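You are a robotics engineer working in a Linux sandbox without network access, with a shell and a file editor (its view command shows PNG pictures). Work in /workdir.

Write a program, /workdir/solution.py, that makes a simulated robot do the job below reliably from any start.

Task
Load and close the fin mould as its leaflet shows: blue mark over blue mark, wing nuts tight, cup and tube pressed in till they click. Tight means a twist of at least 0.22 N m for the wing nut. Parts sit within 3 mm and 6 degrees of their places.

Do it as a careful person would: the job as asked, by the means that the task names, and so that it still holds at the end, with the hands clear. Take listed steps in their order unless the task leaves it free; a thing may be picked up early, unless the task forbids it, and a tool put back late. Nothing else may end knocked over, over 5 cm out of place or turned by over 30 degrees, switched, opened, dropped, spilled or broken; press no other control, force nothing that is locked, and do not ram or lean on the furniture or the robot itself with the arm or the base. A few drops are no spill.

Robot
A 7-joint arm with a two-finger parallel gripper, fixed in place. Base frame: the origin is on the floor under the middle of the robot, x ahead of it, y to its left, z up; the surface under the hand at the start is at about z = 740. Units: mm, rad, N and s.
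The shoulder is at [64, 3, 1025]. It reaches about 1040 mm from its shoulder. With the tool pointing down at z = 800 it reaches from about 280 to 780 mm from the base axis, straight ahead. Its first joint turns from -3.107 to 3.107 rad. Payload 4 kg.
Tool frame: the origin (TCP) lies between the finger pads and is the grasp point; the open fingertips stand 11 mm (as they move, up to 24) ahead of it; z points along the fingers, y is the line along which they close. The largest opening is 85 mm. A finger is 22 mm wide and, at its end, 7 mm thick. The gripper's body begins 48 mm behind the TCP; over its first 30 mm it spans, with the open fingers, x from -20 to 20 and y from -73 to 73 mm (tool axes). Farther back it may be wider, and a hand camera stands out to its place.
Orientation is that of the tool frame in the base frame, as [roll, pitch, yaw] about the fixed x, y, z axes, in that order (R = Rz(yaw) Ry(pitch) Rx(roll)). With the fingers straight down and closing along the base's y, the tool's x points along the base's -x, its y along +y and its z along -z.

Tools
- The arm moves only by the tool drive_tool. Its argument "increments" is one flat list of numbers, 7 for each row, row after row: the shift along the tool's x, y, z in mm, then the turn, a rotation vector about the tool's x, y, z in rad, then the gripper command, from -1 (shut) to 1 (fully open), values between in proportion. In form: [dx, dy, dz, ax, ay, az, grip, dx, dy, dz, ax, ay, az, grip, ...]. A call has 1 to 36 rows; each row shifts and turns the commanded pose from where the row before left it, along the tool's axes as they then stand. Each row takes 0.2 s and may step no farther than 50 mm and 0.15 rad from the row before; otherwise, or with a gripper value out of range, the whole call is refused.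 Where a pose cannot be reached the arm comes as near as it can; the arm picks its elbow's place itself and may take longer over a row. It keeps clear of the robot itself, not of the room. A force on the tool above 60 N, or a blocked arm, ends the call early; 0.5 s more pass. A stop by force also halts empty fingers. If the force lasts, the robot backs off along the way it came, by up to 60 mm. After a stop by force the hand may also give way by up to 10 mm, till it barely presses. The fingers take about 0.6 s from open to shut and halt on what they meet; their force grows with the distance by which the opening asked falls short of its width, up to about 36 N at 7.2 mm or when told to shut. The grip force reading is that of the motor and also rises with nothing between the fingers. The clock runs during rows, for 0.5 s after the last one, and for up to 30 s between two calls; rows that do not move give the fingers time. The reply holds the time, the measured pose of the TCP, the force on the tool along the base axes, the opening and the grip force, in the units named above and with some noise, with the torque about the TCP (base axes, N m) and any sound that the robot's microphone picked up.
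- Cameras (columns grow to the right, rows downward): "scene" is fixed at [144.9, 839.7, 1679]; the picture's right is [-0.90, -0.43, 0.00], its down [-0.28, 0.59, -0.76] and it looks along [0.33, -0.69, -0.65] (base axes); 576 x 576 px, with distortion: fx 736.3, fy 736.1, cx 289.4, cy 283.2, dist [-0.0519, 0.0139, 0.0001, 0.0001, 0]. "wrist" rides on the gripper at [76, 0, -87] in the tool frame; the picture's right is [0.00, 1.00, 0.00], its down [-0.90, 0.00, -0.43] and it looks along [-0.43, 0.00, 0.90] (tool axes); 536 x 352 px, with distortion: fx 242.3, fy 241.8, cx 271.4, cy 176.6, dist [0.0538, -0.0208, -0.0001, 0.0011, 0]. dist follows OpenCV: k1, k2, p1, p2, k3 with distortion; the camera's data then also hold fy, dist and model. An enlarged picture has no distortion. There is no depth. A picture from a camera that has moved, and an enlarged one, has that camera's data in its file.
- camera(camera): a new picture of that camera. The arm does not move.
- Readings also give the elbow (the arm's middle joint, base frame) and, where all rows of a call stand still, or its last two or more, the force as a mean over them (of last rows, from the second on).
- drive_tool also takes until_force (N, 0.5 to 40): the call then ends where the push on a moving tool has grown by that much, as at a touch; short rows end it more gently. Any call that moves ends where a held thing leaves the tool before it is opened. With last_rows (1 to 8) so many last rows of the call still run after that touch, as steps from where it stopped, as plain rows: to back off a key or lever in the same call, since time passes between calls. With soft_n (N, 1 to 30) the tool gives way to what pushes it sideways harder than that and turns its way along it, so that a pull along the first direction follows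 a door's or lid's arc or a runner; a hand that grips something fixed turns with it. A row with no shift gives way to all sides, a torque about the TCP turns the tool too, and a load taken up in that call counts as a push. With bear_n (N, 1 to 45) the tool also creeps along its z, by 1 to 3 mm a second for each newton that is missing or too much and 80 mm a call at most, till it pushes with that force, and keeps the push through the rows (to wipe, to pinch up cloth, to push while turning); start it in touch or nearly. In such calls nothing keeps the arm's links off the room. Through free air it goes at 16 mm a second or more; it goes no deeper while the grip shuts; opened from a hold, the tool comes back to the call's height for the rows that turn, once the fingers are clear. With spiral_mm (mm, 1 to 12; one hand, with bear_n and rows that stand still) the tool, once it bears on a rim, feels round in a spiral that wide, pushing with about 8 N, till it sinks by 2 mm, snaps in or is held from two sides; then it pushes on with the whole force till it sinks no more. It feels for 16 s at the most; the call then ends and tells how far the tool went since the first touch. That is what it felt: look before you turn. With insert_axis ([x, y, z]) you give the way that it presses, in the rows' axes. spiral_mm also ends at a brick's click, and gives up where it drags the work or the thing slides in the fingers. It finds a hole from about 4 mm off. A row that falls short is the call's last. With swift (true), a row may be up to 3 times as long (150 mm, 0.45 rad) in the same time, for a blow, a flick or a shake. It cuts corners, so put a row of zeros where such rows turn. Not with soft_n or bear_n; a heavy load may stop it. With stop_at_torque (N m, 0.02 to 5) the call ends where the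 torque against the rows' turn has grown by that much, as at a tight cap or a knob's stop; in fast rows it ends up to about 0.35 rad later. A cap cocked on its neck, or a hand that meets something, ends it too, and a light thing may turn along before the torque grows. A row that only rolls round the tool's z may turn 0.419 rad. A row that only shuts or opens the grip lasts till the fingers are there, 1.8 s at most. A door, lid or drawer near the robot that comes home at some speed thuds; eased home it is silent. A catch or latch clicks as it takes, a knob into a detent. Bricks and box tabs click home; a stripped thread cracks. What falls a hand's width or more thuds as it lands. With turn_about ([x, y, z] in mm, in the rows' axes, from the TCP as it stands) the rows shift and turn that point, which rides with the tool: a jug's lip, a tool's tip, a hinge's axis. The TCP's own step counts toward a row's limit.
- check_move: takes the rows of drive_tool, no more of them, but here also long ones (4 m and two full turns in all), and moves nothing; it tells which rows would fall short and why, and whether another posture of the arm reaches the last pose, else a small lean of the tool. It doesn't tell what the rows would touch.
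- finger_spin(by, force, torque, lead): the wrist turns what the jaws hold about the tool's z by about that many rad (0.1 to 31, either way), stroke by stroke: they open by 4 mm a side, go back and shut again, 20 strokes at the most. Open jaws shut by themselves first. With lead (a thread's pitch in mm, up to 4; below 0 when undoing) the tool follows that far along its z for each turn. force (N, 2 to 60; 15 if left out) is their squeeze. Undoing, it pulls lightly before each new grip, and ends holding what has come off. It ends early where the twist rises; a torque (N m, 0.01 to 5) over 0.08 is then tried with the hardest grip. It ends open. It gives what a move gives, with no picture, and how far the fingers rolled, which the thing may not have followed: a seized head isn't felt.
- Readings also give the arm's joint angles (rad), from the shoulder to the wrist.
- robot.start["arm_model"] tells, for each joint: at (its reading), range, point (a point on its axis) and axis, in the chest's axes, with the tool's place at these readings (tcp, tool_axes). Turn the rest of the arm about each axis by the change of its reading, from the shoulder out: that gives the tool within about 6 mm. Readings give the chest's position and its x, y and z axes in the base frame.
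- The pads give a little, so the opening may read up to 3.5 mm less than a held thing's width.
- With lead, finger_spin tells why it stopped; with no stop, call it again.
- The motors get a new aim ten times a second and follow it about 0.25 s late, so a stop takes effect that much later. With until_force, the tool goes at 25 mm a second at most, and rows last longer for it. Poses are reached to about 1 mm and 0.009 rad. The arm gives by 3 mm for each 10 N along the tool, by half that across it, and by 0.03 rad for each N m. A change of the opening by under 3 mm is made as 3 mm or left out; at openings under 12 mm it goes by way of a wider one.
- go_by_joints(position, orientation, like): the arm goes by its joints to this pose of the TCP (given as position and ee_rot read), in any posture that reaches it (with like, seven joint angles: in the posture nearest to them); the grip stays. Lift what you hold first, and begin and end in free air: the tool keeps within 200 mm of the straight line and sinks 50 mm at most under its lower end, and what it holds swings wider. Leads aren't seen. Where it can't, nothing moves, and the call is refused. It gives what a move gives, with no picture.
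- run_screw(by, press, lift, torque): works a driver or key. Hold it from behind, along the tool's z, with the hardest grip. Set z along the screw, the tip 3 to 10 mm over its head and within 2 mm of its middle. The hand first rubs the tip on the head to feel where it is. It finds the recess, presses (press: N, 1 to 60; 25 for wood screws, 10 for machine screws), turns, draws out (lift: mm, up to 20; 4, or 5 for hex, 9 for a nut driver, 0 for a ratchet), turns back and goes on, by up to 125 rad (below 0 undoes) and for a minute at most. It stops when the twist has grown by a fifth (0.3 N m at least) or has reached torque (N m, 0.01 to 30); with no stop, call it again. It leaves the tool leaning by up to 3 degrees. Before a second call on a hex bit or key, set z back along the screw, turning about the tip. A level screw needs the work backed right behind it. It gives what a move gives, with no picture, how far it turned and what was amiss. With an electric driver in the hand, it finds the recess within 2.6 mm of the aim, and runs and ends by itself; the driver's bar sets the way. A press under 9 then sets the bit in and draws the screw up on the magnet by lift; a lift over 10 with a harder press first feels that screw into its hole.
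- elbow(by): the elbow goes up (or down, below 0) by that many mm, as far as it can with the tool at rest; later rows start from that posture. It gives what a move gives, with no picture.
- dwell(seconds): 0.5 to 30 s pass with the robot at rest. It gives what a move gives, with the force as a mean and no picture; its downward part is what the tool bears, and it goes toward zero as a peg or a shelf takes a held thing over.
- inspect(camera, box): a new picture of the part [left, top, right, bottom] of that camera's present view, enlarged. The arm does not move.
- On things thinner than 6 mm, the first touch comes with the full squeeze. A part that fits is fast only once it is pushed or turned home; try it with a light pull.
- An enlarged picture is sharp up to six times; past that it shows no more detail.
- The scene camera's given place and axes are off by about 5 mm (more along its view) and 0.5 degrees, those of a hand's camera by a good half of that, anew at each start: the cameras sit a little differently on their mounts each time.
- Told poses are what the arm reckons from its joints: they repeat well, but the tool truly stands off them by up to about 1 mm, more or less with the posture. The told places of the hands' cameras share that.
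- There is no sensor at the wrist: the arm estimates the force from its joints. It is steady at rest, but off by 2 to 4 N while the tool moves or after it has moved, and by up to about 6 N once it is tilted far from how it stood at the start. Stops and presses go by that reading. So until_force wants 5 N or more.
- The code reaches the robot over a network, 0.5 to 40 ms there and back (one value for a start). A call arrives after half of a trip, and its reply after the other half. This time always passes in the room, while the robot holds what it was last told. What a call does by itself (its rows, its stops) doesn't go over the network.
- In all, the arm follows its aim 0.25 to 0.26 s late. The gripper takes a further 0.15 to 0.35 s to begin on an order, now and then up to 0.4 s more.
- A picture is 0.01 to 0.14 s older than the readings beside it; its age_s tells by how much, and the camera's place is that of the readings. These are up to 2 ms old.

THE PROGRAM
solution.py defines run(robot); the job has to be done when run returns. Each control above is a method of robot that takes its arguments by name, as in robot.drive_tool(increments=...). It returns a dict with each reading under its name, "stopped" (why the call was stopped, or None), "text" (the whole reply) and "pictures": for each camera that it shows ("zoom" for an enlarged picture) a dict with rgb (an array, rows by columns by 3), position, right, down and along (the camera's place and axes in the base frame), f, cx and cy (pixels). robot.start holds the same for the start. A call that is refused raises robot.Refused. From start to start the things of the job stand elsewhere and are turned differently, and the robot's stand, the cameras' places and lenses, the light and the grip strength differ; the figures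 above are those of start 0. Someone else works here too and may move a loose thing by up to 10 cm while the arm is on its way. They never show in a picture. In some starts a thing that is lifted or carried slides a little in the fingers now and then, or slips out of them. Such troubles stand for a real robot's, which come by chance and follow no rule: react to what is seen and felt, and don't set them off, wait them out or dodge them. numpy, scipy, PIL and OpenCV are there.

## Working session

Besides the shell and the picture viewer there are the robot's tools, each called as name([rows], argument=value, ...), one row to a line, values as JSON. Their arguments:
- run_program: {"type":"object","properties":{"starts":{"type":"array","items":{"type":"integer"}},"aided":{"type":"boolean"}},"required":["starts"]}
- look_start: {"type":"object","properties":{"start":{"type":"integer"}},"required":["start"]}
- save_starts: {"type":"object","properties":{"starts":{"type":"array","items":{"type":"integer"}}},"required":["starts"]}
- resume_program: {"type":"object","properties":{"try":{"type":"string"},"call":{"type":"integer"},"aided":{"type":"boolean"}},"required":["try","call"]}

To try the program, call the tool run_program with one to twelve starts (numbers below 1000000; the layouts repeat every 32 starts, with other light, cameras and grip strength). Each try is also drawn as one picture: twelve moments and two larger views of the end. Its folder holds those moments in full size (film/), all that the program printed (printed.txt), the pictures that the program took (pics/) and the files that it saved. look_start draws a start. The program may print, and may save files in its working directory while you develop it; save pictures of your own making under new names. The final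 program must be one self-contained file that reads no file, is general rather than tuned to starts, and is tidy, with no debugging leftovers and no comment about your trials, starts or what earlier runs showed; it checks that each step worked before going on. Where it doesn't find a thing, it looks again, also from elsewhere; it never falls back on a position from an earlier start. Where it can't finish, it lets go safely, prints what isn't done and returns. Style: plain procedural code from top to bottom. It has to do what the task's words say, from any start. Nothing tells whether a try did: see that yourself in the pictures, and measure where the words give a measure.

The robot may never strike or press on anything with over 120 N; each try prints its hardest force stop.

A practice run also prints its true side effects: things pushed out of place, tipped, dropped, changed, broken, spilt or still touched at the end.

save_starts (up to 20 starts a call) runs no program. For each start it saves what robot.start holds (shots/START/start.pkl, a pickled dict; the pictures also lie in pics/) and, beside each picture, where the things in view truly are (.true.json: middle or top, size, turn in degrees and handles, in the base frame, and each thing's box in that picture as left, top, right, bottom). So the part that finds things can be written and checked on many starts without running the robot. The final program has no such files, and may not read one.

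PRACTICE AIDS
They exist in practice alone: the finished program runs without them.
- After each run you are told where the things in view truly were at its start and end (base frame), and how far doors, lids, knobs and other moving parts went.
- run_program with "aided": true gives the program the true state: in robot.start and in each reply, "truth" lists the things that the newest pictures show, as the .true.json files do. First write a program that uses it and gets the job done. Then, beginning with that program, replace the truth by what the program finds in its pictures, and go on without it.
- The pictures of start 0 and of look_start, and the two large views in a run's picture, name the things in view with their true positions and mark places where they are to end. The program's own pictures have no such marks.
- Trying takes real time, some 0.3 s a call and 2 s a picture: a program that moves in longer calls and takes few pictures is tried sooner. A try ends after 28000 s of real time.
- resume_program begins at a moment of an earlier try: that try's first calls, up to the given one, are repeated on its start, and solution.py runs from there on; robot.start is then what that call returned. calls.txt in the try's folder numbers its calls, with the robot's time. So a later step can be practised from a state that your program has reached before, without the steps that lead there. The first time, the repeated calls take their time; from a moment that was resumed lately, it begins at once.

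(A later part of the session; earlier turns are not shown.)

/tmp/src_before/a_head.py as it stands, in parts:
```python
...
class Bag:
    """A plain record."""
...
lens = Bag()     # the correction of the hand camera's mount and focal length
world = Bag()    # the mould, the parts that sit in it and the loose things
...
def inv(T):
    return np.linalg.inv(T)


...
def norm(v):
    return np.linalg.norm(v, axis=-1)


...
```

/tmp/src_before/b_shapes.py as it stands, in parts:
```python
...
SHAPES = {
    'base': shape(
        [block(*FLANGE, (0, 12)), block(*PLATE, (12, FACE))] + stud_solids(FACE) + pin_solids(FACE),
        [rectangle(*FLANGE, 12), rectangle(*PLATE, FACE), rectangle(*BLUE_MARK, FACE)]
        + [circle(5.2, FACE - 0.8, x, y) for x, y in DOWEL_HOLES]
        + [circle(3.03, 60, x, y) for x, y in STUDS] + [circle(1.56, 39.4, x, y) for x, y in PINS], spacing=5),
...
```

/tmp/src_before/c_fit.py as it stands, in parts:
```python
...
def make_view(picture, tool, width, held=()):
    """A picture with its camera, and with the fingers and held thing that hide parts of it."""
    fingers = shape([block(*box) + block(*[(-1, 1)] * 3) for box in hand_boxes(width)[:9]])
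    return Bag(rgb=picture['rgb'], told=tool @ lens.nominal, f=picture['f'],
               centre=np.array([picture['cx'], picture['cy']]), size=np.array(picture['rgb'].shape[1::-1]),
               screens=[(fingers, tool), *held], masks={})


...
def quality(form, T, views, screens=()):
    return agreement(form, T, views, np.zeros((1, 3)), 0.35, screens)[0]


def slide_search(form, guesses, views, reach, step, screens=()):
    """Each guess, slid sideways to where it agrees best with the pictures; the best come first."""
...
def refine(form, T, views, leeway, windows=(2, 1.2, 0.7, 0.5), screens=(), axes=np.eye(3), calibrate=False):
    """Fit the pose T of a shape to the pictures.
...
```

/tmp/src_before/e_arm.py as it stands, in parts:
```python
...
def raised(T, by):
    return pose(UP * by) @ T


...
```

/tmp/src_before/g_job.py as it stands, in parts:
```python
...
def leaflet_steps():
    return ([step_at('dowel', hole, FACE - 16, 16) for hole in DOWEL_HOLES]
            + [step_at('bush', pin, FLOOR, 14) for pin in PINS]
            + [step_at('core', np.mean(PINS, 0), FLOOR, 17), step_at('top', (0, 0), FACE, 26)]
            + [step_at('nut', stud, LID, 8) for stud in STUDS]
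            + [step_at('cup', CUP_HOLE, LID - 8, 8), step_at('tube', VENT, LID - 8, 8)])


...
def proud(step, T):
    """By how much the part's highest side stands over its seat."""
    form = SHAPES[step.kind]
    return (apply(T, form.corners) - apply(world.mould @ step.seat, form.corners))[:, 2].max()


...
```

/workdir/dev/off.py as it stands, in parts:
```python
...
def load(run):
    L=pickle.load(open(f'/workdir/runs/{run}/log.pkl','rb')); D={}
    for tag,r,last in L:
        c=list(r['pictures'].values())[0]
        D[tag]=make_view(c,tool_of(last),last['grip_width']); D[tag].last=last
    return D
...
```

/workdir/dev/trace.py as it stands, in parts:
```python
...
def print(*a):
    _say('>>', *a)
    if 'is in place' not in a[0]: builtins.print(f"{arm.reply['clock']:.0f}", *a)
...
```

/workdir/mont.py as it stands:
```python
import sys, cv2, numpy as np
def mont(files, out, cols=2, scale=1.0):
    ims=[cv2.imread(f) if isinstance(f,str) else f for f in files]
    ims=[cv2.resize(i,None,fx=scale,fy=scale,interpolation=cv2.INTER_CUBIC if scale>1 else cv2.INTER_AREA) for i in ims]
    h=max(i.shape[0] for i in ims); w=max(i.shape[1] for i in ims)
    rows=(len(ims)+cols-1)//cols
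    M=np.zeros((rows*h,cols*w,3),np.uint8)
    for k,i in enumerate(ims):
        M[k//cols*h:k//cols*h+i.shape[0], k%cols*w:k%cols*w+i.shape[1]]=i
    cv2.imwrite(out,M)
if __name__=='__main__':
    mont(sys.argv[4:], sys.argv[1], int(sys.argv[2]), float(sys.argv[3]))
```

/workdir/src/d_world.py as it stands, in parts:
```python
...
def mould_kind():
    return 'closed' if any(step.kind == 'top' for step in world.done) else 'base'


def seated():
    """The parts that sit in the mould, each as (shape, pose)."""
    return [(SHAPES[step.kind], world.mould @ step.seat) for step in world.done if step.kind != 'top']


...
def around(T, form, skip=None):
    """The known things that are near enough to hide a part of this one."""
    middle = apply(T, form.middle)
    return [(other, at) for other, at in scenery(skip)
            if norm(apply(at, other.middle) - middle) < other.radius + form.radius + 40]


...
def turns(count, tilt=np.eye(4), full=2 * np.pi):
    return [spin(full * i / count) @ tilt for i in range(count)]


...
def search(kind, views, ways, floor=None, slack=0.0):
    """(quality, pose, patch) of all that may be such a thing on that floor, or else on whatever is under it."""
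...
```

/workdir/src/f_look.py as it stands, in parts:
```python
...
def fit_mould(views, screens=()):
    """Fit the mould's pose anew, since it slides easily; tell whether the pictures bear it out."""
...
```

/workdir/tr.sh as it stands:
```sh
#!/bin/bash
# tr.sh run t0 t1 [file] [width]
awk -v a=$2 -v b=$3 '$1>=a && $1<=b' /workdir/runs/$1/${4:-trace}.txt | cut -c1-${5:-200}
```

View /workdir/runs/031_start51/film.png

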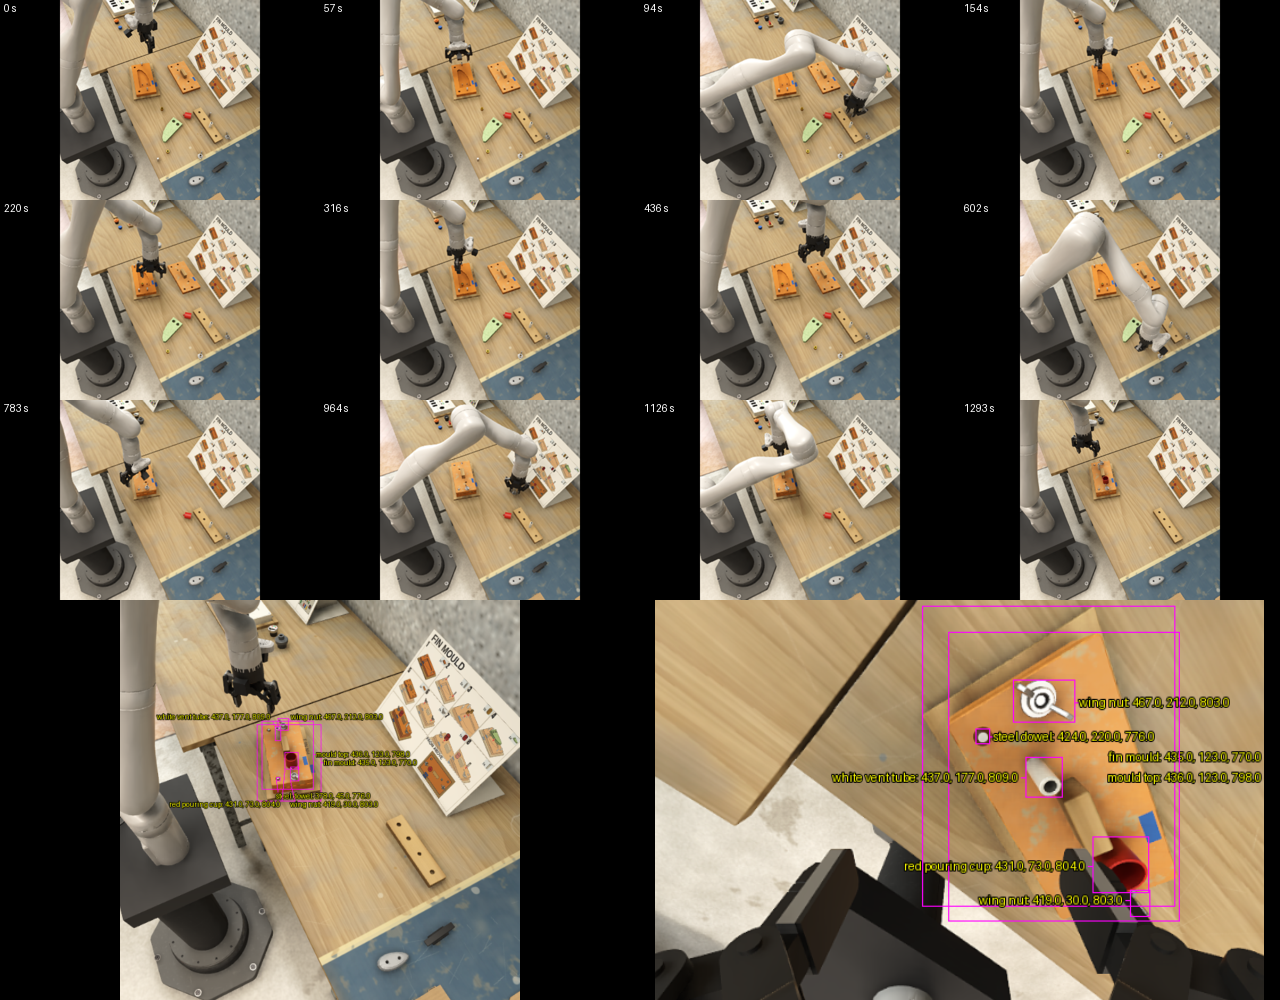

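```bash
cd /workdir && python3 - <<'EOF'
import glob,re,collections,numpy as np
D=collections.defaultdict(list)
for f in sorted(glob.glob('runs/02[0-6]*/trace.txt')+glob.glob('runs/031*/trace.txt')):
    L=open(f).read().splitlines()
    for i,l in enumerate(L):
        m=re.search(r'find_in_seat\((\w+)\) -> \[.*dz (\S+) proud (\S+)',l)
        if m and i+1<len(L) and 'is in place' in L[i+1]:
            D[m[1]].append((float(m[2]),float(m[3]),f.split('/')[1]))
for k,v in D.items():
    a=np.array([x[:2] for x in v]); print(k,len(a),'dz',np.percentile(a[:,0],(0,5,50,95,100)).round(1),'proud',np.percentile(a[:,1],(0,5,50,95,100)).round(1),[ (x[2],x[1]) for x in sorted(v,key=lambda x:-x[1])[:4]])
EOF
grep -h "press(" runs/02[0-6]*/trace.txt runs/031*/trace.txt | awk '{print $2}' | cut -d, -f1 | sort | uniq -c; ./tr.sh 031_start51 0 153 trace 230
```

```text
core 58 dz [-0.7 -0.4  0.2  0.6  1. ] proud [-0.4 -0.   0.5  1.4  1.6] [('031_start39', 1.6), ('025_start12', 1.5), ('022_start7', 1.4), ('025_start4', 1.4)]
top 59 dz [0.1 0.2 0.7 1.2 1.4] proud [0.3 0.6 1.3 2.  2.7] [('031_start35', 2.7), ('031_start42', 2.4), ('031_start1', 2.2), ('026_start44', 2.0)]
nut 112 dz [-0.6 -0.2  0.6  1.2  1.4] proud [-0.3  0.   0.7  1.4  1.7] [('025_start5', 1.7), ('022_start16', 1.5), ('022_start3', 1.5), ('023_start16', 1.5)]
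cup 54 dz [-0.3 -0.   0.4  1.   1.2] proud [-0.3 -0.   0.6  1.1  1.3] [('022_start3', 1.3), ('025_start10', 1.2), ('031_start42', 1.2), ('025_start15', 1.1)]
tube 56 dz [-0.9 -0.2  0.5  1.   1.6] proud [-0.8 -0.2  0.5  1.   1.6] [('025_start5', 1.6), ('022_start3', 1.0), ('026_start16', 1.0), ('026_start18', 1.0)]
dowel 84 dz [0.  0.2 0.6 1.2 1.3] proud [0.  0.2 0.7 1.3 1.3] [('025_start12', 1.3), ('025_start6', 1.3), ('026_start19', 1.3), ('026_start44', 1.3)]
bush 84 dz [-0.8 -0.4  0.1  0.7  1.9] proud [-0.8 -0.4  0.2  0.8  2. ] [('026_start19', 2.0), ('031_start51', 1.7), ('025_start5', 1.5), ('031_start37', 1.2)]
     11 press(bush
      1 press(core
     53 press(cup
     16 press(top
     52 press(tube
   6.3 unwind() -> None 
  43.1   calibrate(..) -> None [ 1.75 -0.36  7.67] [-0.38  0.31  0.18] 0.9946
  43.1 survey() -> None top[657.2,43.9,740.0 h85 t0.0] core[466.5,-202.2,740.0 h-158 t0.0] cup[523.1,-179.7,754.6 h31 t88.5] tube[605.2,-298.0,750.0 h-45 t0.0] block[605.0,-277.8,740.0 h-90 t0.0] nut[659.6,-377.8,740.0 h81 t0.0] n
  43.1 plan_move(dowel[306.2,-328.0,740.0 h81 t0.0],..,False,0) -> way(c0.55 w10 o24 pick[305.9,-330.3,786.5 h-99 t7.5] place[380.5,44.5,804.5 h0 t7.5]) 
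  56.5   !! out of reach, approached as far as the arm can: row 1 [450.0,194.2,843.6 h-107 t0.2] F[1.8, 0.0, -2.2] Tz0.07 w85.1 q[ 0.4  0.8 -2. ]
  60.1   recheck(dowel[306.2,-328.0,740.0 h-99 t0.0],..,6) -> None q0.67 n67 #1
  64.4   measure_load() -> None [ 4.32 -0.05 46.54] z[-0.13 -0.   -0.99] x[ 0.99 -0.   -0.13] w10.1 q0.63 n45 #2
  65.6 take(dowel[306.2,-328.0,740.0 h81 t0.0],way(c0.55 w10 o24 pick[305.9,-330.3,786.5 h-99 t7.5] place[380.5,44.5,804.5 h0 t7.5]),..) -> None [305.7,-329.7,807.4 h-99 t7.6] F[0.9, -0.5, -1.4] Tz0.01 w10.1 q[ 0.4  0.8 -0.4]
  71.6   measure_load() -> None [ 4.38 -0.11 46.53] z[-0.13 -0.   -0.99] x[ 0.99  0.   -0.13] w10.1 q0.62 n45 #3
  71.6   fit_mould(..) -> True [436.5,122.3,740.0 h75 t0.0] q0.78 n296 #4
  72.8 aim(dowel,0,0) -> None 
  74.8   lower(19.70,6) -> False [379.7,44.2,804.4 h0 t7.6] F[-1.0, -0.8, 1.0] Tz0.18 w10.1 q[-0.1  0.6 -0.1]
  74.8 sink(dowel) -> True left -0.3
  82.6   fit_mould(..,..) -> True [436.0,122.3,740.0 h75 t0.0] q0.70 n274 #5
  82.6 find_in_seat(dowel) -> [378.4,44.6,758.4 h75 t0.1] dz 0.4 proud 0.4 q0.66 n43 #6
  82.6 >> The dowel is in place.
  82.6 plan_move(dowel[645.6,-240.5,740.0 h-13 t0.0],..,False,0) -> way(c0.31 w10 o24 pick[647.8,-239.8,786.5 h17 t7.5] place[424.9,220.7,804.5 h75 t7.5]) 
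  88.2   recheck(dowel[645.6,-240.5,740.0 h17 t0.0],..,6) -> None q0.66 n67 #7
  97.8   measure_load() -> None [ 3.87 -0.13 46.28] z[-0.13  0.   -0.99] x[ 0.99 -0.   -0.13] w10.1 q0.58 n44 #8
  99.0 take(dowel[645.6,-240.5,740.0 h-13 t0.0],way(c0.31 w10 o24 pick[647.8,-239.8,786.5 h17 t7.5] place[424.9,220.7,804.5 h75 t7.5]),..) -> None [648.0,-240.7,806.6 h16 t7.5] F[0.4, -0.1, -0.9] Tz0.11 w10.1 q[-0.1  1.3  0.6]
 106.8   measure_load() -> None [ 3.97 -0.15 46.27] z[-0.13  0.   -0.99] x[ 0.99 -0.01 -0.13] w10.1 q0.58 n44 #9
 106.8   fit_mould(..) -> True [435.9,122.3,740.0 h75 t0.0] q0.75 n309 #10
 108.1   measure_load() -> None [ 4.01 -0.16 46.27] z[-0.13  0.   -0.99] x[ 0.99 -0.01 -0.13] w10.1 q0.54 n45 #11
 108.1   fit_mould(..) -> True [435.3,122.5,740.0 h75 t0.0] q0.75 n307 #12
 112.1 aim(dowel,0,0) -> None 
 114.4   lower(20.00,6) -> True [424.1,220.4,804.3 h75 t7.4] F[1.8, -2.4, 0.7] Tz0.22 w10.1 q[-0.3  0.8  0.3]
 114.4 sink(dowel) -> True left -0.1
 120.1   fit_mould(..,..) -> True [435.9,122.4,740.0 h75 t0.0] q0.78 n237 #13
 120.1 find_in_seat(dowel) -> [424.1,219.1,759.2 h74 t0.4] dz 1.2 proud 1.3 q0.62 n44 #14
 120.1 >> The dowel is in place.
 120.1 plan_move(bush[443.5,-97.4,739.6 h-64 t0.0],..,False,0) -> way(c1.57 w14 o28 pick[446.0,-98.3,773.6 h-19 t7.5] place[414.9,80.7,799.5 h15 t7.5]) 
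 123.7   recheck(bush[443.5,-97.4,739.6 h-19 t0.0],..,6) -> None q0.83 n85 #15
 132.4   measure_load() -> None [ 1.82 -0.1  33.97] z[-0.13 -0.   -0.99] x[ 0.99  0.   -0.13] w13.2 q0.78 n57 #16
 133.6 take(bush[443.5,-97.4,739.6 h-64 t0.0],way(c1.57 w14 o28 pick[446.0,-98.3,773.6 h-19 t7.5] place[414.9,80.7,799.5 h15 t7.5]),..) -> None [445.6,-96.6,786.8 h-19 t7.7] F[1.2, -0.5, -1.3] Tz-0.13 w13.2 q[ 0.   0.7 -0. ]
 138.2   measure_load() -> None [ 1.88 -0.08 33.96] z[-0.14 -0.   -0.99] x[ 0.99  0.   -0.14] w13.2 q0.79 n56 #17
 138.2   fit_mould(..) -> True [436.1,122.5,740.0 h75 t0.0] q0.77 n267 #18
 142.3 aim(bush,0,0) -> None 
 144.0   lower(17.90,6) -> False [414.5,80.8,798.5 h15 t7.8] F[0.1, -2.4, 2.2] Tz0.16 w13.2 q[-0.1  0.7 -0.1]
 144.0 sink(bush) -> True left -0.9
 152.5   fit_mould(..,..) -> True [436.0,122.1,740.0 h75 t0.0] q0.79 n314 #19
 152.5 find_in_seat(bush) -> [413.4,80.4,767.6 h76 t0.8] dz 2.1 proud 2.2 q0.80 n85 #20
```

```bash
cd /workdir && ls runs/031_start51/o02[0-6]* && python3 mont.py v/a.png 2 1 runs/031_start51/o019*.jpg runs/031_start51/o020*.jpg
```

```text
runs/031_start51/o020_seat.jpg
runs/031_start51/o021_mould.jpg
runs/031_start51/o022_seat.jpg
runs/031_start51/o023_mould.jpg
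runs/031_start51/o024_seat.jpg
runs/031_start51/o025_mould.jpg
runs/031_start51/o026_seat.jpg
```

View /workdir/v/a.png

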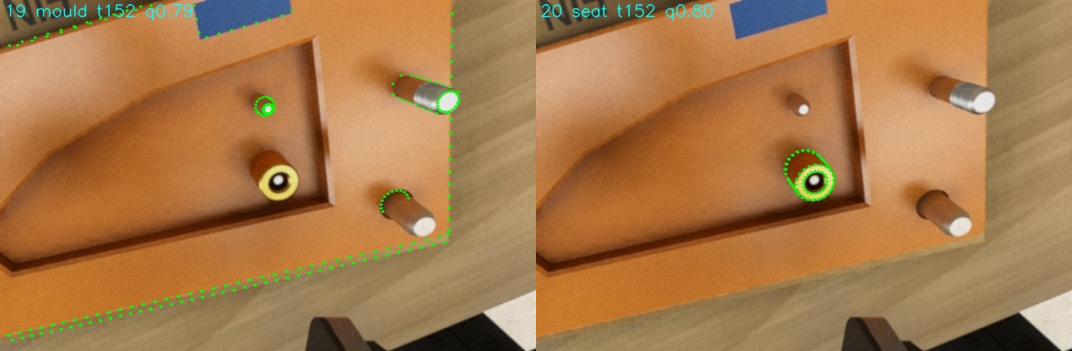

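```bash
cd /workdir && cat > dev/t48.py <<'EOF'
exec(open('/workdir/dev/off.py').read())
import collections
def view_of(e):
    lens.nominal=e['nominal']; lens.mount,lens.scale=e['lens']
    pic=dict(e['pic']); pic['rgb']=cv2.imdecode(e['png'],1)
    return make_view(pic,e['tool'],e['width'])
def measure(step,views,align):
    form=SHAPES[step.kind]
    if not fit_mould(views,[(form,world.mould@step.seat)]): return None
    if align:
        for view in views:
            own=refine(SHAPES[mould_kind()],world.mould,[view],align,(1.5,1,0.7),[(form,world.mould@step.seat),*seated()])
            view.told=world.mould@inv(own)@view.told
    seat = world.mould @ step.seat
    screens = around(seat, form)
    ways = turns(18, full=np.pi) if step.kind == 'nut' else turns(1)
    guesses = [raised(seat @ way, z) for way in ways for z in np.arange(0, step.depth + 1, 2)]
    windows = (3, 2, 1.2, 0.7, 0.5) if form.radius > 50 else (2, 1.2, 0.7, 0.5)
    fits = [refine(form, T, views, (1, 1, 2, 0.03, 0.03, 0.1), windows, screens)
            for T in slide_search(form, guesses, views, 1, 1, screens)[:3]]
    score, T = max(((quality(form, T, views, screens), T) for T in fits), key=lambda fit: fit[0])
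    return proud(step,T),score
D=collections.defaultdict(list)
for run in sys.argv[1:]:
    L=pickle.load(open(f'/workdir/runs/{run}/log.pkl','rb'))
    E=[e for e in L if 'find_in_seat' in e['tag']]
    pairs=list(zip(E[::2],E[1::2]))
    for i,(a,b) in enumerate(pairs):
        n=len(a['done'])
        if i+1<len(pairs) and len(pairs[i+1][0]['done'])==n and not (run=='031_start51' and n==2): continue
        out=[]
        for align in (None,(1,1,0,0,0,0.003),(1,1,1,0,0,0.003)):
            world.mould=a['mould']; world.done=[Bag(kind=k,seat=s) for k,s in a['done']]; world.loose=[]; world.leaflet=[]; world.obstacles=[]
            step=leaflet_steps()[n]
            out.append(measure(step,[view_of(a),view_of(b)],align) or (np.nan,np.nan))
        D[step.kind].append(np.ravel(out))
        if max(abs(o[0]) for o in out)>1.6: print(run,step.kind,np.round(np.ravel(out),2),flush=True)
for k,v in D.items():
    v=np.array(v); print(k,len(v),'mean',np.nanmean(v,0).round(2),'sd',np.nanstd(v[:,::2],0).round(2),'max',np.nanmax(v[:,::2],0).round(1))
EOF
(OMP_NUM_THREADS=1 python3 dev/t48.py $(cd runs; ls -d 031_*) > /tmp/t48a.txt 2>&1 &); OMP_NUM_THREADS=1 timeout 560 python3 dev/t48.py $(cd runs; ls -d 026_*) ; sleep 15; cat /tmp/t48a.txt
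```

```text
026_start1 core [1.34 0.92 0.92 0.91 2.11 0.9 ]
026_start1 top [1.9  0.79 1.52 0.79 0.95 0.79]
026_start12 top [0.88 0.84 1.56 0.84 1.96 0.83]
026_start16 top [0.29 0.83 1.76 0.83 1.67 0.83]
026_start17 dowel [0.65 0.78 1.61 0.77 1.58 0.77]
026_start17 top [1.67 0.84 1.36 0.84 0.85 0.84]
026_start18 top [1.61 0.82 2.22 0.82 1.68 0.82]
026_start19 bush [1.96 0.85 2.42 0.85 2.38 0.85]
026_start19 top [1.76 0.84 1.98 0.84 2.56 0.84]
026_start2 top [1.2  0.82 1.73 0.82 0.9  0.82]
026_start44 top [1.96 0.86 2.2  0.86 2.62 0.86]
026_start46 cup [0.78 0.92 1.58 0.92 1.64 0.92]
dowel 24 mean [0.69 0.76 0.54 0.76 0.55 0.76] sd [0.3  0.33 0.32] max [1.3 1.6 1.6]
bush 24 mean [0.16 0.87 0.37 0.87 0.25 0.87] sd [0.47 0.51 0.55] max [2.  2.4 2.4]
core 12 mean [0.48 0.91 0.61 0.91 0.71 0.91] sd [0.37 0.29 0.5 ] max [1.3 1.4 2.1]
top 12 mean [1.23 0.83 1.61 0.83 1.45 0.83] sd [0.52 0.37 0.62] max [2.  2.2 2.6]
nut 24 mean [0.62 0.72 0.77 0.72 0.79 0.72] sd [0.32 0.37 0.33] max [1.2 1.4 1.4]
cup 12 mean [0.36 0.92 0.62 0.92 0.59 0.91] sd [0.32 0.48 0.46] max [0.8 1.6 1.6]
tube 12 mean [0.51 0.84 0.76 0.85 0.69 0.84] sd [0.3  0.28 0.29] max [1.  1.4 1.4]
031_start1 top [2.15 0.81 2.27 0.82 1.75 0.82]
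031_start17 top [1.46 0.86 1.68 0.86 1.39 0.86]
031_start18 top [0.56 0.82 1.84 0.82 1.54 0.82]
031_start35 top [2.73 0.84 2.41 0.84 2.1  0.84]
031_start42 top [2.35 0.83 2.27 0.83 1.98 0.84]
031_start44 top [2.   0.85 2.23 0.84 2.42 0.84]
031_start45 top [0.99 0.83 1.67 0.83 1.48 0.83]
031_start51 bush [2.2  0.85 2.29 0.85 2.26 0.85]
031_start51 bush [2.51 0.85 2.4  0.86 2.35 0.86]
031_start51 bush [2.11 0.86 2.37 0.86 2.3  0.86]
031_start51 bush [2.34 0.85 2.41 0.84 2.38 0.84]
031_start51 bush [2.49 0.85 2.45 0.85 1.46 0.85]
031_start51 bush [2.2  0.85 2.97 0.85 2.96 0.85]
031_start51 bush [2.03 0.84 2.99 0.85 3.02 0.85]
031_start51 bush [3.06 0.84 2.14 0.84 2.13 0.84]
031_start51 bush [2.04 0.84 2.18 0.85 2.12 0.85]
031_start51 bush [2.27 0.84 3.15 0.85 3.17 0.84]
031_start51 bush [1.67 0.85 2.55 0.85 2.53 0.85]
031_start51 top [1.54 0.83 1.85 0.83 0.66 0.83]
dowel 24 mean [0.65 0.76 0.39 0.76 0.47 0.76] sd [0.28 0.34 0.32] max [1.3 1.2 1.2]
bush 34 mean [0.78 0.86 1.03 0.87 0.94 0.87] sd [1.09 1.13 1.11] max [3.1 3.1 3.2]
core 12 mean [0.57 0.91 0.63 0.91 0.52 0.91] sd [0.43 0.44 0.41] max [1.6 1.4 1.6]
top 12 mean [1.51 0.83 1.71 0.83 1.31 0.83] sd [0.64 0.52 0.7 ] max [2.7 2.4 2.4]
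nut 24 mean [0.59 0.72 0.82 0.71 0.71 0.71] sd [0.42 0.35 0.38] max [1.4 1.4 1.4]
cup 12 mean [0.66 0.92 0.63 0.92 0.57 0.92] sd [0.26 0.37 0.33] max [1.2 1.2 1. ]
tube 12 mean [0.35 0.85 0.65 0.85 0.53 0.85] sd [0.26 0.38 0.43] max [0.9 1.3 1.3]
```

```bash
cd /workdir && ./tr.sh 031_start37 300 420 trace 230; echo; ./tr.sh 031_start45 105 290 trace 330
```

```text
 303.1 aim(nut,0,0) -> None 
 304.4   lower(8,6,2) -> False [660.0,159.1,830.5 h128 t0.3] F[0.8, 5.0, -4.5] Tz0.11 w15.2 q[-0.5  1.2  1.7]
 327.5 >> At the nut: the nut slipped out of the fingers
 329.1 !! stopped in row 4: the held thing left the tool; the commanded pose is now the measured one [659.4,158.5,870.0 h128 t0.5] F[-0.1, -0.4, -0.1] Tz0.03 w0.0 q[-0.5  1.3  1.7]
 329.1 >> At the nut: stopped in row 4: the held thing left the tool; the commanded pose is now the measured one
 335.2 unwind() -> None 
 356.7   fit_mould(..) -> True [656.6,69.8,740.0 h-95 t0.0] q0.00 n0 #49
 378.2   recheck(nut[658.4,168.2,797.8 h128 t0.0],..,6,3) -> None q0.69 n151 #50
 378.2 survey() -> None cup[452.0,-293.2,754.3 h-4 t88.2] tube[659.4,-253.4,750.0 h-0 t0.0] block[658.3,-233.6,740.0 h-87 t0.0] nut[522.0,-259.7,740.0 h104 t0.0] nut[657.3,168.0,800.7 h130 t0.0] leaflet [815.9,12.2,740.0 h1 t0.0]
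 381.6   fit_mould(..,..) -> True [656.5,73.0,740.0 h-95 t0.0] q0.77 n237 #51
 381.6 find_in_seat(nut) -> [657.1,167.9,800.3 h-50 t0.2] dz 8.3 proud 8.3 q0.73 n148 #52

 109.2   measure_load() -> None [-0.21 -0.06 45.9 ] z[ 0. -0. -1.] x[1.   0.01 0.  ] w10.0 q0.66 n41 #11
 109.2   fit_mould(..) -> True [520.0,227.9,740.0 h-15 t0.0] q0.83 n216 #12
 113.2 aim(dowel,0,0) -> None 
 115.1   lower(19.50,6) -> False [616.5,239.1,803.9 h15 t0.2] F[-0.1, 1.0, -0.8] Tz0.26 w10.0 q[0.3 1.1 0. ]
 115.1 sink(dowel) -> True left 0.0
 121.0   fit_mould(..,..) -> True [520.1,227.9,740.0 h-15 t0.0] q0.84 n299 #13
 121.0 find_in_seat(dowel) -> [616.5,239.2,758.4 h-15 t0.2] dz 0.4 proud 0.4 q0.67 n44 #14
 121.0 >> The dowel is in place.
 121.0 plan_move(bush[708.9,-89.8,739.6 h-16 t0.0],..,False,0) -> way(c1.40 w14 o28 pick[708.9,-89.8,773.7 h-1 t0.0] place[477.9,251.8,799.6 h45 t0.0]) 
 125.7     recheck FAILED q0.05 n86 #15
 125.7 >> At the bush: the bush is not where it was
 134.5 unwind() -> None 
 155.2   fit_mould(..) -> True [520.5,228.0,740.0 h-15 t0.0] q0.00 n0 #16
 175.4     recheck FAILED q0.26 n17 #17
 175.4 survey() -> None top[465.1,452.4,740.0 h-23 t0.0] core[408.5,-161.8,740.0 h168 t0.0] cup[349.3,-54.4,754.4 h-131 t88.1] tube[606.3,-52.3,750.0 h-21 t0.0] block[606.3,-32.4,740.0 h-90 t0.0] nut[454.0,75.9,740.0 h98 t0.0] nut[484.7,-167.3,740.0 h44 t0.0] bush[751.1,-67.5,739.6 h-7 t0.0] leaflet [707.7,21.2,740.0 h2 t0.0]
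 179.1   fit_mould(..,..) -> True [520.4,227.5,740.0 h-15 t0.0] q0.82 n317 #18
 179.1 find_in_seat(bush) -> None q0.04 n85 #19
 179.1 plan_move(bush[751.1,-67.5,739.6 h-7 t0.0],..,False,0) -> way(c1.44 w14 o28 pick[751.1,-67.5,773.7 h-52 t0.0] place[478.3,251.5,799.6 h30 t0.0]) 
 186.1   recheck(bush[751.1,-67.5,739.6 h-52 t0.0],..,6) -> None q0.87 n85 #20
 189.9   measure_load() -> None [-0.19  0.03 34.49] z[-0.  0. -1.] x[ 1. -0. -0.] w14.1 q0.77 n61 #21
 191.1 take(bush[751.1,-67.5,739.6 h-7 t0.0],way(c1.44 w14 o28 pick[751.1,-67.5,773.7 h-52 t0.0] place[478.3,251.5,799.6 h30 t0.0]),..) -> None [750.3,-67.3,787.2 h-53 t0.1] F[-1.0, 1.5, -2.5] Tz-0.01 w14.1 q[ 0.4  1.3 -0.7]
 199.6   measure_load() -> None [-0.18  0.   34.48] z[-0.  0. -1.] x[ 1. -0. -0.] w14.1 q0.82 n61 #22
 199.6   fit_mould(..) -> True [520.7,227.9,740.0 h-15 t0.0] q0.73 n192 #23
 201.8 aim(bush,0,0) -> None 
 203.5   lower(17.82,6) -> False [478.4,252.0,799.0 h29 t0.5] F[-2.3, -0.6, 0.2] Tz0.09 w14.1 q[0.1 0.7 0. ]
 203.5 sink(bush) -> True left -1.0
 209.3   fit_mould(..,..) -> True [520.6,227.8,740.0 h-15 t0.0] q0.84 n372 #24
 209.3 find_in_seat(bush) -> [478.7,252.2,765.6 h-16 t0.6] dz 0.1 proud 0.2 q0.82 n85 #25
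 209.3 >> The bush is in place.
 209.3 >> At the bush: no bush is to be seen
 217.6 unwind() -> None 
 233.8   fit_mould(..) -> True [520.7,227.7,740.0 h-15 t0.0] q0.00 n0 #26
 249.4   recheck(bush[707.8,5.2,739.6 h-37 t0.0],..,6,3) -> None q0.80 n78 #27
 249.4 survey() -> None top[465.1,452.1,740.0 h-23 t0.0] core[409.1,-162.1,740.0 h168 t0.0] cup[349.7,-55.2,753.6 h-144 t88.6] tube[606.7,-52.3,750.0 h-18 t0.0] block[606.7,-32.2,740.0 h-90 t0.0] nut[454.6,75.7,740.0 h98 t0.0] nut[484.9,-167.6,740.0 h44 t0.0] bush[705.9,5.4,741.0 h-38 t0.0] leaflet [711.3,32.0,740.0 h3 t0.0]
 253.1   fit_mould(..,..) -> True [520.6,227.5,740.0 h-15 t0.0] q0.81 n324 #28
 253.1 find_in_seat(bush) -> None q0.04 n86 #29
 259.7 recheck(bush[705.9,5.4,741.0 h-38 t0.0],..,6,3) -> None q0.80 n77 #30
 259.7 plan_move(bush[706.0,5.8,740.7 h-38 t0.0],..,False,0) -> way(c4.63 w14 o28 pick[692.8,4.2,773.0 h7 t15.0] place[643.5,-221.7,771.9 h30 t15.0]) VIA
 266.9   recheck(bush[706.0,5.8,740.7 h7 t0.0],..,1.50) -> None q0.80 n75 #31
 274.6   measure_load() -> None [ 4.48  0.02 33.84] z[ 0.26 -0.   -0.97] x[0.97 0.   0.26] w13.7 q0.77 n57 #32
 275.8 take(bush[706.0,5.8,740.7 h-38 t0.0],way(c4.63 w14 o28 pick[692.8,4.2,773.0 h7 t15.0] place[643.5,-221.7,771.9 h30 t15.0]),..) -> None [692.6,4.2,787.5 h6 t15.3] F[-1.0, 3.0, -1.6] Tz-0.11 w13.7 q[0.2 0.6 0.3]
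 281.0   measure_load() -> None [ 4.48  0.03 33.84] z[ 0.26 -0.   -0.97] x[0.97 0.   0.26] w13.7 q0.72 n57 #33
 284.4   lower(11.80,6) -> False [644.5,-221.5,772.3 h30 t15.3] F[-1.1, 1.4, 3.0] Tz0.27 w13.7 q[-0.1  0.7  1.1]
 287.3 put_down([655.0,-215.0,739.6 h30 t0.0]) -> None 
```

```bash
cd /workdir && cat > dev/t49.py <<'EOF'
exec(open('/workdir/dev/off.py').read())
allb=[]
for run in sys.argv[1:]:
    L=pickle.load(open(f'/workdir/runs/{run}/log.pkl','rb'))
    E=[e for e in L if 'look_twice' in e['tag']]
    out=[]
    for a,b in zip(E[::2],E[1::2]):
        d=np.array(a['pic']['position'])-b['pic']['position']
        out.append(f"{'S' if 'seat' in a['tag'] else 'e'}{len(a['done'])}:{norm(d[:2]):.0f}")
        allb.append(norm(d[:2]))
    print(run,' '.join(out))
print(np.percentile(allb,(0,1,5,25,50,75,100)))
EOF
python3 dev/t49.py 031_start51 026_start19 031_start35 031_start42 031_start1 031_start37 026_start44; ./tr.sh 031_start37 300 330 detail 200
```

```text
031_start51 S0:120 S1:111 S2:11 S2:12 S2:12 S2:12 S2:12 e2:48 S2:12 S2:12 S2:12 S2:12 S2:11 e2:5 e2:95 e2:145 e2:48 S2:12 e3:124 S3:74 S4:130 e5:110 S5:109 e5:112 S5:131 S6:127 S6:111 e7:123 S7:126 S7:111 e8:127 e8:127 S8:110 S8:110 S9:110 S9:128
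026_start19 S0:118 S1:112 S2:12 S2:10 S2:13 S2:11 S3:74 S4:131 S5:132 S6:126 S6:111 S7:128 S7:110 e8:125 e8:126 S8:111 S8:112 S9:109 S9:129
031_start35 S0:127 S1:126 S2:127 S3:124 S4:131 S5:111 e6:111 S6:128 S6:110 S7:128 S7:110 e8:125 e8:141 S8:128 e8:141 S8:111 S8:111 S9:112 S9:109
031_start42 S0:127 S1:126 S2:128 S3:125 S4:89 S5:87 S6:127 S6:112 S7:127 S7:111 e8:127 S8:113 S8:110 S9:110 S9:110
031_start1 S0:161 S1:111 S2:92 S3:150 S4:131 S5:132 S6:171 S6:128 S7:127 S7:112 e8:126 e8:115 S8:127 e8:110 e8:112 S8:111 S8:126 S9:125 S9:127
031_start37 S0:152 S1:126 S2:126 S3:126 S4:129 S5:111 e6:124 S6:126 S6:109 S7:125 S7:109 e8:111 S8:109 S8:111 S9:111 S9:110
026_start44 S0:111 S1:110 S2:109 S3:111 S4:110 S5:113 S6:112 S6:110 S7:126 S7:111 e8:126 e8:126 S8:126 S8:128 S9:112 e9:139 S9:128 e9:126 S9:111 e9:126 S9:130 e9:111 e9:140 S9:112 S9:111
[  4.901  10.666  11.841 109.746 112.006 126.68  170.576]
 301.3 aim/settle/glide [658.9,157.7,835.7 h129 t0.5] F[1.6, -1.2, -11.5] Tz-0.01 w15.2 q[-0.5  1.2  1.7] g42.7 
 302.2 aim/settle/glide [658.9,158.0,835.1 h128 t0.1] F[1.0, 1.3, -10.1] Tz0.07 w15.2 q[-0.5  1.2  1.7] g43.0 
 303.1 aim/settle/glide [659.4,157.7,835.4 h128 t0.3] F[1.8, 3.7, -9.1] Tz0.04 w15.2 q[-0.5  1.2  1.7] g42.5 
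 304.4 start_thread/lower/glide [660.0,159.1,830.5 h128 t0.3] F[0.8, 5.0, -4.5] Tz0.11 w15.2 q[-0.5  1.2  1.7] g42.7 
 312.1 start_thread [659.3,153.5,830.0 h-83 t0.6] F[3.0, 5.0, -4.5] Tz0.07 w15.2 q[ 0.3  1.1 -1.5] g42.8 
 313.4 start_thread [658.5,153.4,829.9 h-108 t0.5] F[4.6, 3.5, -2.7] Tz-0.04 w15.2 q[ 0.4  1.1 -1.9] g43.0 
 314.3 start_thread [658.5,153.4,829.9 h-108 t0.5] F[5.3, 3.5, -4.0] Tz-0.04 w15.2 q[ 0.4  1.1 -1.9] g42.7 
 315.2 start_thread [657.2,153.1,829.8 h-108 t0.3] F[3.4, 3.4, -5.1] Tz-0.03 w15.2 q[ 0.4  1.1 -1.9] g42.9 
 316.1 start_thread [656.5,152.9,830.1 h-108 t0.4] F[1.5, 3.6, -6.2] Tz-0.07 w15.2 q[ 0.4  1.2 -1.9] g42.8 
 317.0 start_thread [656.4,152.9,830.1 h-108 t0.4] F[2.3, 3.9, -7.6] Tz-0.07 w15.2 q[ 0.4  1.2 -1.9] g42.9 
 317.9 start_thread [656.1,152.6,830.5 h-108 t0.5] F[1.8, 3.5, -8.6] Tz-0.08 w15.2 q[ 0.4  1.2 -1.9] g43.0 
 318.8 start_thread [656.0,152.2,831.3 h-108 t0.5] F[1.7, 2.2, -9.4] Tz-0.07 w15.2 q[ 0.4  1.2 -1.9] g42.6 
 319.7 start_thread [655.9,151.9,832.3 h-108 t0.5] F[1.9, 2.2, -9.4] Tz-0.08 w15.2 q[ 0.4  1.2 -1.9] g43.0 
 327.5 start_thread/travel [659.1,157.7,838.3 h128 t0.6] F[-1.0, -2.0, -6.4] Tz0.01 w3.7 q[-0.5  1.2  1.7] g38.8 
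 329.1 clear_hand/glide [659.4,158.5,870.0 h128 t0.5] F[-0.1, -0.4, -0.1] Tz0.03 w0.0 q[-0.5  1.3  1.7] g33.8 stopped in row 4: the held thing left the tool; the commande
```

```bash
cd /workdir && ./tr.sh 031_start37 240 304 trace 250; ./tr.sh 031_start37 255 304 detail 170
```

```text
 244.8   fit_mould(..,..) -> True [659.4,59.9,740.0 h-97 t0.0] q0.81 n272 #37
 244.8 find_in_seat(top) -> [659.7,59.6,774.8 h-97 t0.1] dz 0.8 proud 1.0 q0.85 n415 #38
 244.8 >> The top is in place.
 244.8 plan_move(nut[521.7,2.3,740.0 h137 t0.0],..,True,0) -> way(c1.64 w15 o29 pick[521.7,2.3,769.1 h-43 t0.0] place[662.9,154.1,821.1 h128 t0.0]) 
 249.3   recheck(nut[521.7,2.3,740.0 h137 t0.0],..,6) -> None q0.64 n150 #39
 257.1   measure_load() -> None [-0.57 -0.09 29.  ] z[ 0.  0. -1.] x[-1.   -0.01 -0.  ] w15.2 q0.59 n113 #40
 258.3 take(nut[521.7,2.3,740.0 h137 t0.0],way(c1.64 w15 o29 pick[521.7,2.3,769.1 h-43 t0.0] place[662.9,154.1,821.1 h128 t0.0]),..) -> None [521.4,2.6,792.6 h-43 t0.1] F[0.1, -0.8, -0.6] Tz0.11 w15.2 q[ 0.2  0.7 -0.6]
 263.9   measure_load() -> None [-0.99  0.28 30.49] z[ 0.  0. -1.] x[-1.   -0.02 -0.  ] w15.2 q0.56 n111 #41
 263.9   fit_mould(..) -> True [659.5,59.6,740.0 h-97 t0.0] q0.84 n274 #42
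 267.8 aim(nut,0,0) -> None 
 269.1   lower(8,6,2) -> False [663.0,154.0,828.5 h128 t0.2] F[1.4, -2.8, 5.6] Tz-0.03 w15.2 q[-0.5  1.2  1.7]
 292.9 start_thread(nut) -> False [662.7,156.7,833.4 h128 t0.4] F[1.7, 1.6, -8.6] Tz-0.24 w15.2 q[-0.5  1.2  1.7]
 293.8   measure_load() -> None [-1.14  0.06 31.23] z[ 0.  0. -1.] x[-1.   -0.02 -0.  ] w15.2 q0.59 n113 #43
 293.8   fit_mould(..) -> True [658.6,61.5,740.0 h-97 t0.0] q0.63 n277 #44
 296.0   measure_load() -> None [-0.94 -0.08 31.24] z[ 0.  0. -1.] x[-1.   -0.01 -0.  ] w15.2 q0.57 n113 #45
 296.0   fit_mould(..) -> True [658.2,60.5,740.0 h-96 t0.0] q0.61 n297 #46
 297.4   measure_load() -> None [-0.89 -0.07 31.24] z[ 0.  0. -1.] x[-1.   -0.01 -0.  ] w15.2 q0.59 n114 #47
 297.4   fit_mould(..) -> True [657.5,61.2,740.0 h-96 t0.0] q0.62 n293 #48
 303.1 aim(nut,0,0) -> None 
 255.1 take/settle/glide [521.6,3.3,769.2 h-43 t0.1] F[0.0, -0.4, -0.2] Tz-0.07 w29.6 q[ 0.2  0.6 -0.6] g0.0 
 256.0 take/settle/glide [522.1,2.5,769.0 h-43 t0.1] F[0.3, -0.5, -0.4] Tz-0.07 w29.6 q[ 0.2  0.6 -0.6] g0.0 
 257.1 take/jaws [522.1,2.5,769.0 h-43 t0.1] F[0.4, -0.5, -0.4] Tz-0.09 w15.2 q[ 0.2  0.6 -0.6] g43.2 
 258.3 take/glide [521.4,2.6,792.6 h-43 t0.1] F[0.1, -0.8, -0.6] Tz0.11 w15.2 q[ 0.2  0.7 -0.6] g43.0 
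 263.9 travel [662.0,154.3,839.2 h128 t0.4] F[1.3, -1.0, 1.2] Tz-0.03 w15.2 q[-0.6  1.2  1.7] g42.5 
 265.1 aim/settle/glide [662.3,154.4,833.7 h128 t0.4] F[1.8, -0.9, 1.4] Tz-0.08 w15.2 q[-0.5  1.2  1.7] g42.8 
 266.0 aim/settle/glide [662.8,154.9,833.9 h128 t0.4] F[1.5, -0.9, 1.5] Tz-0.14 w15.2 q[-0.5  1.2  1.7] g43.4 
 266.9 aim/settle/glide [662.0,154.1,833.1 h128 t0.3] F[2.2, -0.7, 1.1] Tz-0.06 w15.2 q[-0.5  1.2  1.7] g43.3 
 267.8 aim/settle/glide [661.9,154.2,832.8 h128 t0.3] F[2.3, -0.7, 1.0] Tz-0.05 w15.2 q[-0.5  1.2  1.7] g42.6 
 269.1 start_thread/lower/glide [663.0,154.0,828.5 h128 t0.2] F[1.4, -2.8, 5.6] Tz-0.03 w15.2 q[-0.5  1.2  1.7] g42.8 
 276.8 start_thread [663.2,154.4,827.7 h-83 t0.4] F[-0.6, -3.0, 5.9] Tz0.01 w15.2 q[ 0.3  1.2 -1.5] g42.7 
 278.1 start_thread [663.2,154.4,827.6 h-107 t0.3] F[1.0, -2.7, 6.7] Tz0.02 w15.2 q[ 0.4  1.2 -1.9] g43.0 
 279.0 start_thread [663.2,154.4,827.6 h-107 t0.4] F[1.5, -2.6, 5.3] Tz0.03 w15.2 q[ 0.4  1.2 -1.9] g43.0 
 279.9 start_thread [663.2,154.4,827.6 h-107 t0.4] F[2.1, -2.5, 3.9] Tz0.02 w15.2 q[ 0.4  1.2 -1.9] g42.7 
 280.8 start_thread [663.2,154.4,827.7 h-107 t0.4] F[2.7, -2.8, 2.8] Tz0.02 w15.2 q[ 0.4  1.2 -1.9] g42.7 
 281.7 start_thread [663.2,154.4,827.7 h-107 t0.4] F[3.2, -2.6, 1.4] Tz0.02 w15.2 q[ 0.4  1.2 -1.9] g42.5 
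 282.6 start_thread [663.2,154.4,827.7 h-107 t0.4] F[4.3, -2.4, -1.6] Tz0.02 w15.2 q[ 0.4  1.2 -1.9] g42.9 
 283.6 start_thread [663.2,154.5,827.7 h-107 t0.4] F[4.9, -2.3, -3.0] Tz0.02 w15.2 q[ 0.4  1.2 -1.9] g43.4 
 284.4 start_thread [663.2,154.5,827.7 h-107 t0.4] F[5.4, -2.1, -4.4] Tz0.01 w15.2 q[ 0.4  1.2 -1.9] g43.1 
 292.2 start_thread/travel [662.7,156.8,833.2 h128 t0.4] F[1.7, 0.4, -8.9] Tz-0.25 w15.2 q[-0.5  1.2  1.7] g43.3 
 292.9 start_thread/travel [662.7,156.7,833.4 h128 t0.4] F[1.7, 1.6, -8.6] Tz-0.24 w15.2 q[-0.5  1.2  1.7] g42.4 
 293.8 glide [662.0,154.3,839.0 h128 t0.8] F[0.7, 2.7, -10.4] Tz-0.27 w15.2 q[-0.5  1.2  1.7] g43.3 
 296.0 aim/travel [661.4,153.0,843.5 h128 t0.5] F[1.7, -2.1, -12.0] Tz-0.3 w15.2 q[-0.5  1.2  1.7] g42.9 
 297.4 aim/travel [660.2,154.4,841.3 h128 t0.4] F[1.2, -4.1, -12.5] Tz-0.09 w15.2 q[-0.5  1.2  1.7] g42.6 
 298.8 aim/travel [658.6,155.4,840.6 h128 t0.2] F[1.5, -5.2, -13.1] Tz-0.07 w15.2 q[-0.5  1.2  1.7] g42.7 
 299.7 aim/settle/glide [659.1,157.8,835.2 h128 t0.3] F[2.4, -3.5, -11.8] Tz0.03 w15.2 q[-0.5  1.2  1.7] g42.2 
 301.3 aim/settle/glide [658.9,157.7,835.7 h129 t0.5] F[1.6, -1.2, -11.5] Tz-0.01 w15.2 q[-0.5  1.2  1.7] g42.7 
 302.2 aim/settle/glide [658.9,158.0,835.1 h128 t0.1] F[1.0, 1.3, -10.1] Tz0.07 w15.2 q[-0.5  1.2  1.7] g43.0 
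 303.1 aim/settle/glide [659.4,157.7,835.4 h128 t0.3] F[1.8, 3.7, -9.1] Tz0.04 w15.2 q[-0.5  1.2  1.7] g42.5 
```

```bash
cd /workdir && python3 - <<'EOF'
import glob,re,numpy as np
out=[]
for f in sorted(glob.glob('runs/02[2-6]*/detail.txt')+glob.glob('runs/031*/detail.txt')):
    L=open(f).read().splitlines(); i=0
    while i<len(L):
        if ' start_thread/lower/glide ' in L[i]:
            rows=[]; j=i+1
            while j<len(L) and (' start_thread [' in L[j] or 'TRUTH' in L[j]):
                m=re.search(r',([\d.]+) h.*F\[\S+ \S+ (\S+)\]',L[j])
                if m and 'TRUTH' not in L[j]: rows.append((float(m[1]),float(m[2])))
                j+=1
            ok='start_thread/travel' not in L[j] if j<len(L) else None
            if len(rows)>3:
                r=np.array(rows); out.append((f.split('/')[1],ok,len(rows)-2-bool(ok),round(r[-1-bool(ok),0]-r[1,0],1),r[-1-bool(ok),1]))
            i=j
        else: i+=1
import collections
print(collections.Counter((o[1],o[2]) for o in out))
print([o for o in out if not o[1] or o[3]>1.0])
EOF
```

```text
Counter({(True, 4): 43, (True, 3): 35, (True, 6): 8, (True, 5): 7, (False, 7): 3, (True, 2): 3, (True, 1): 1, (True, 7): 1})
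[('025_start15', False, 7, np.float64(-0.2), np.float64(-5.9)), ('031_start37', False, 7, np.float64(0.1), np.float64(-4.4)), ('031_start37', False, 7, np.float64(2.4), np.float64(-9.4))]
```

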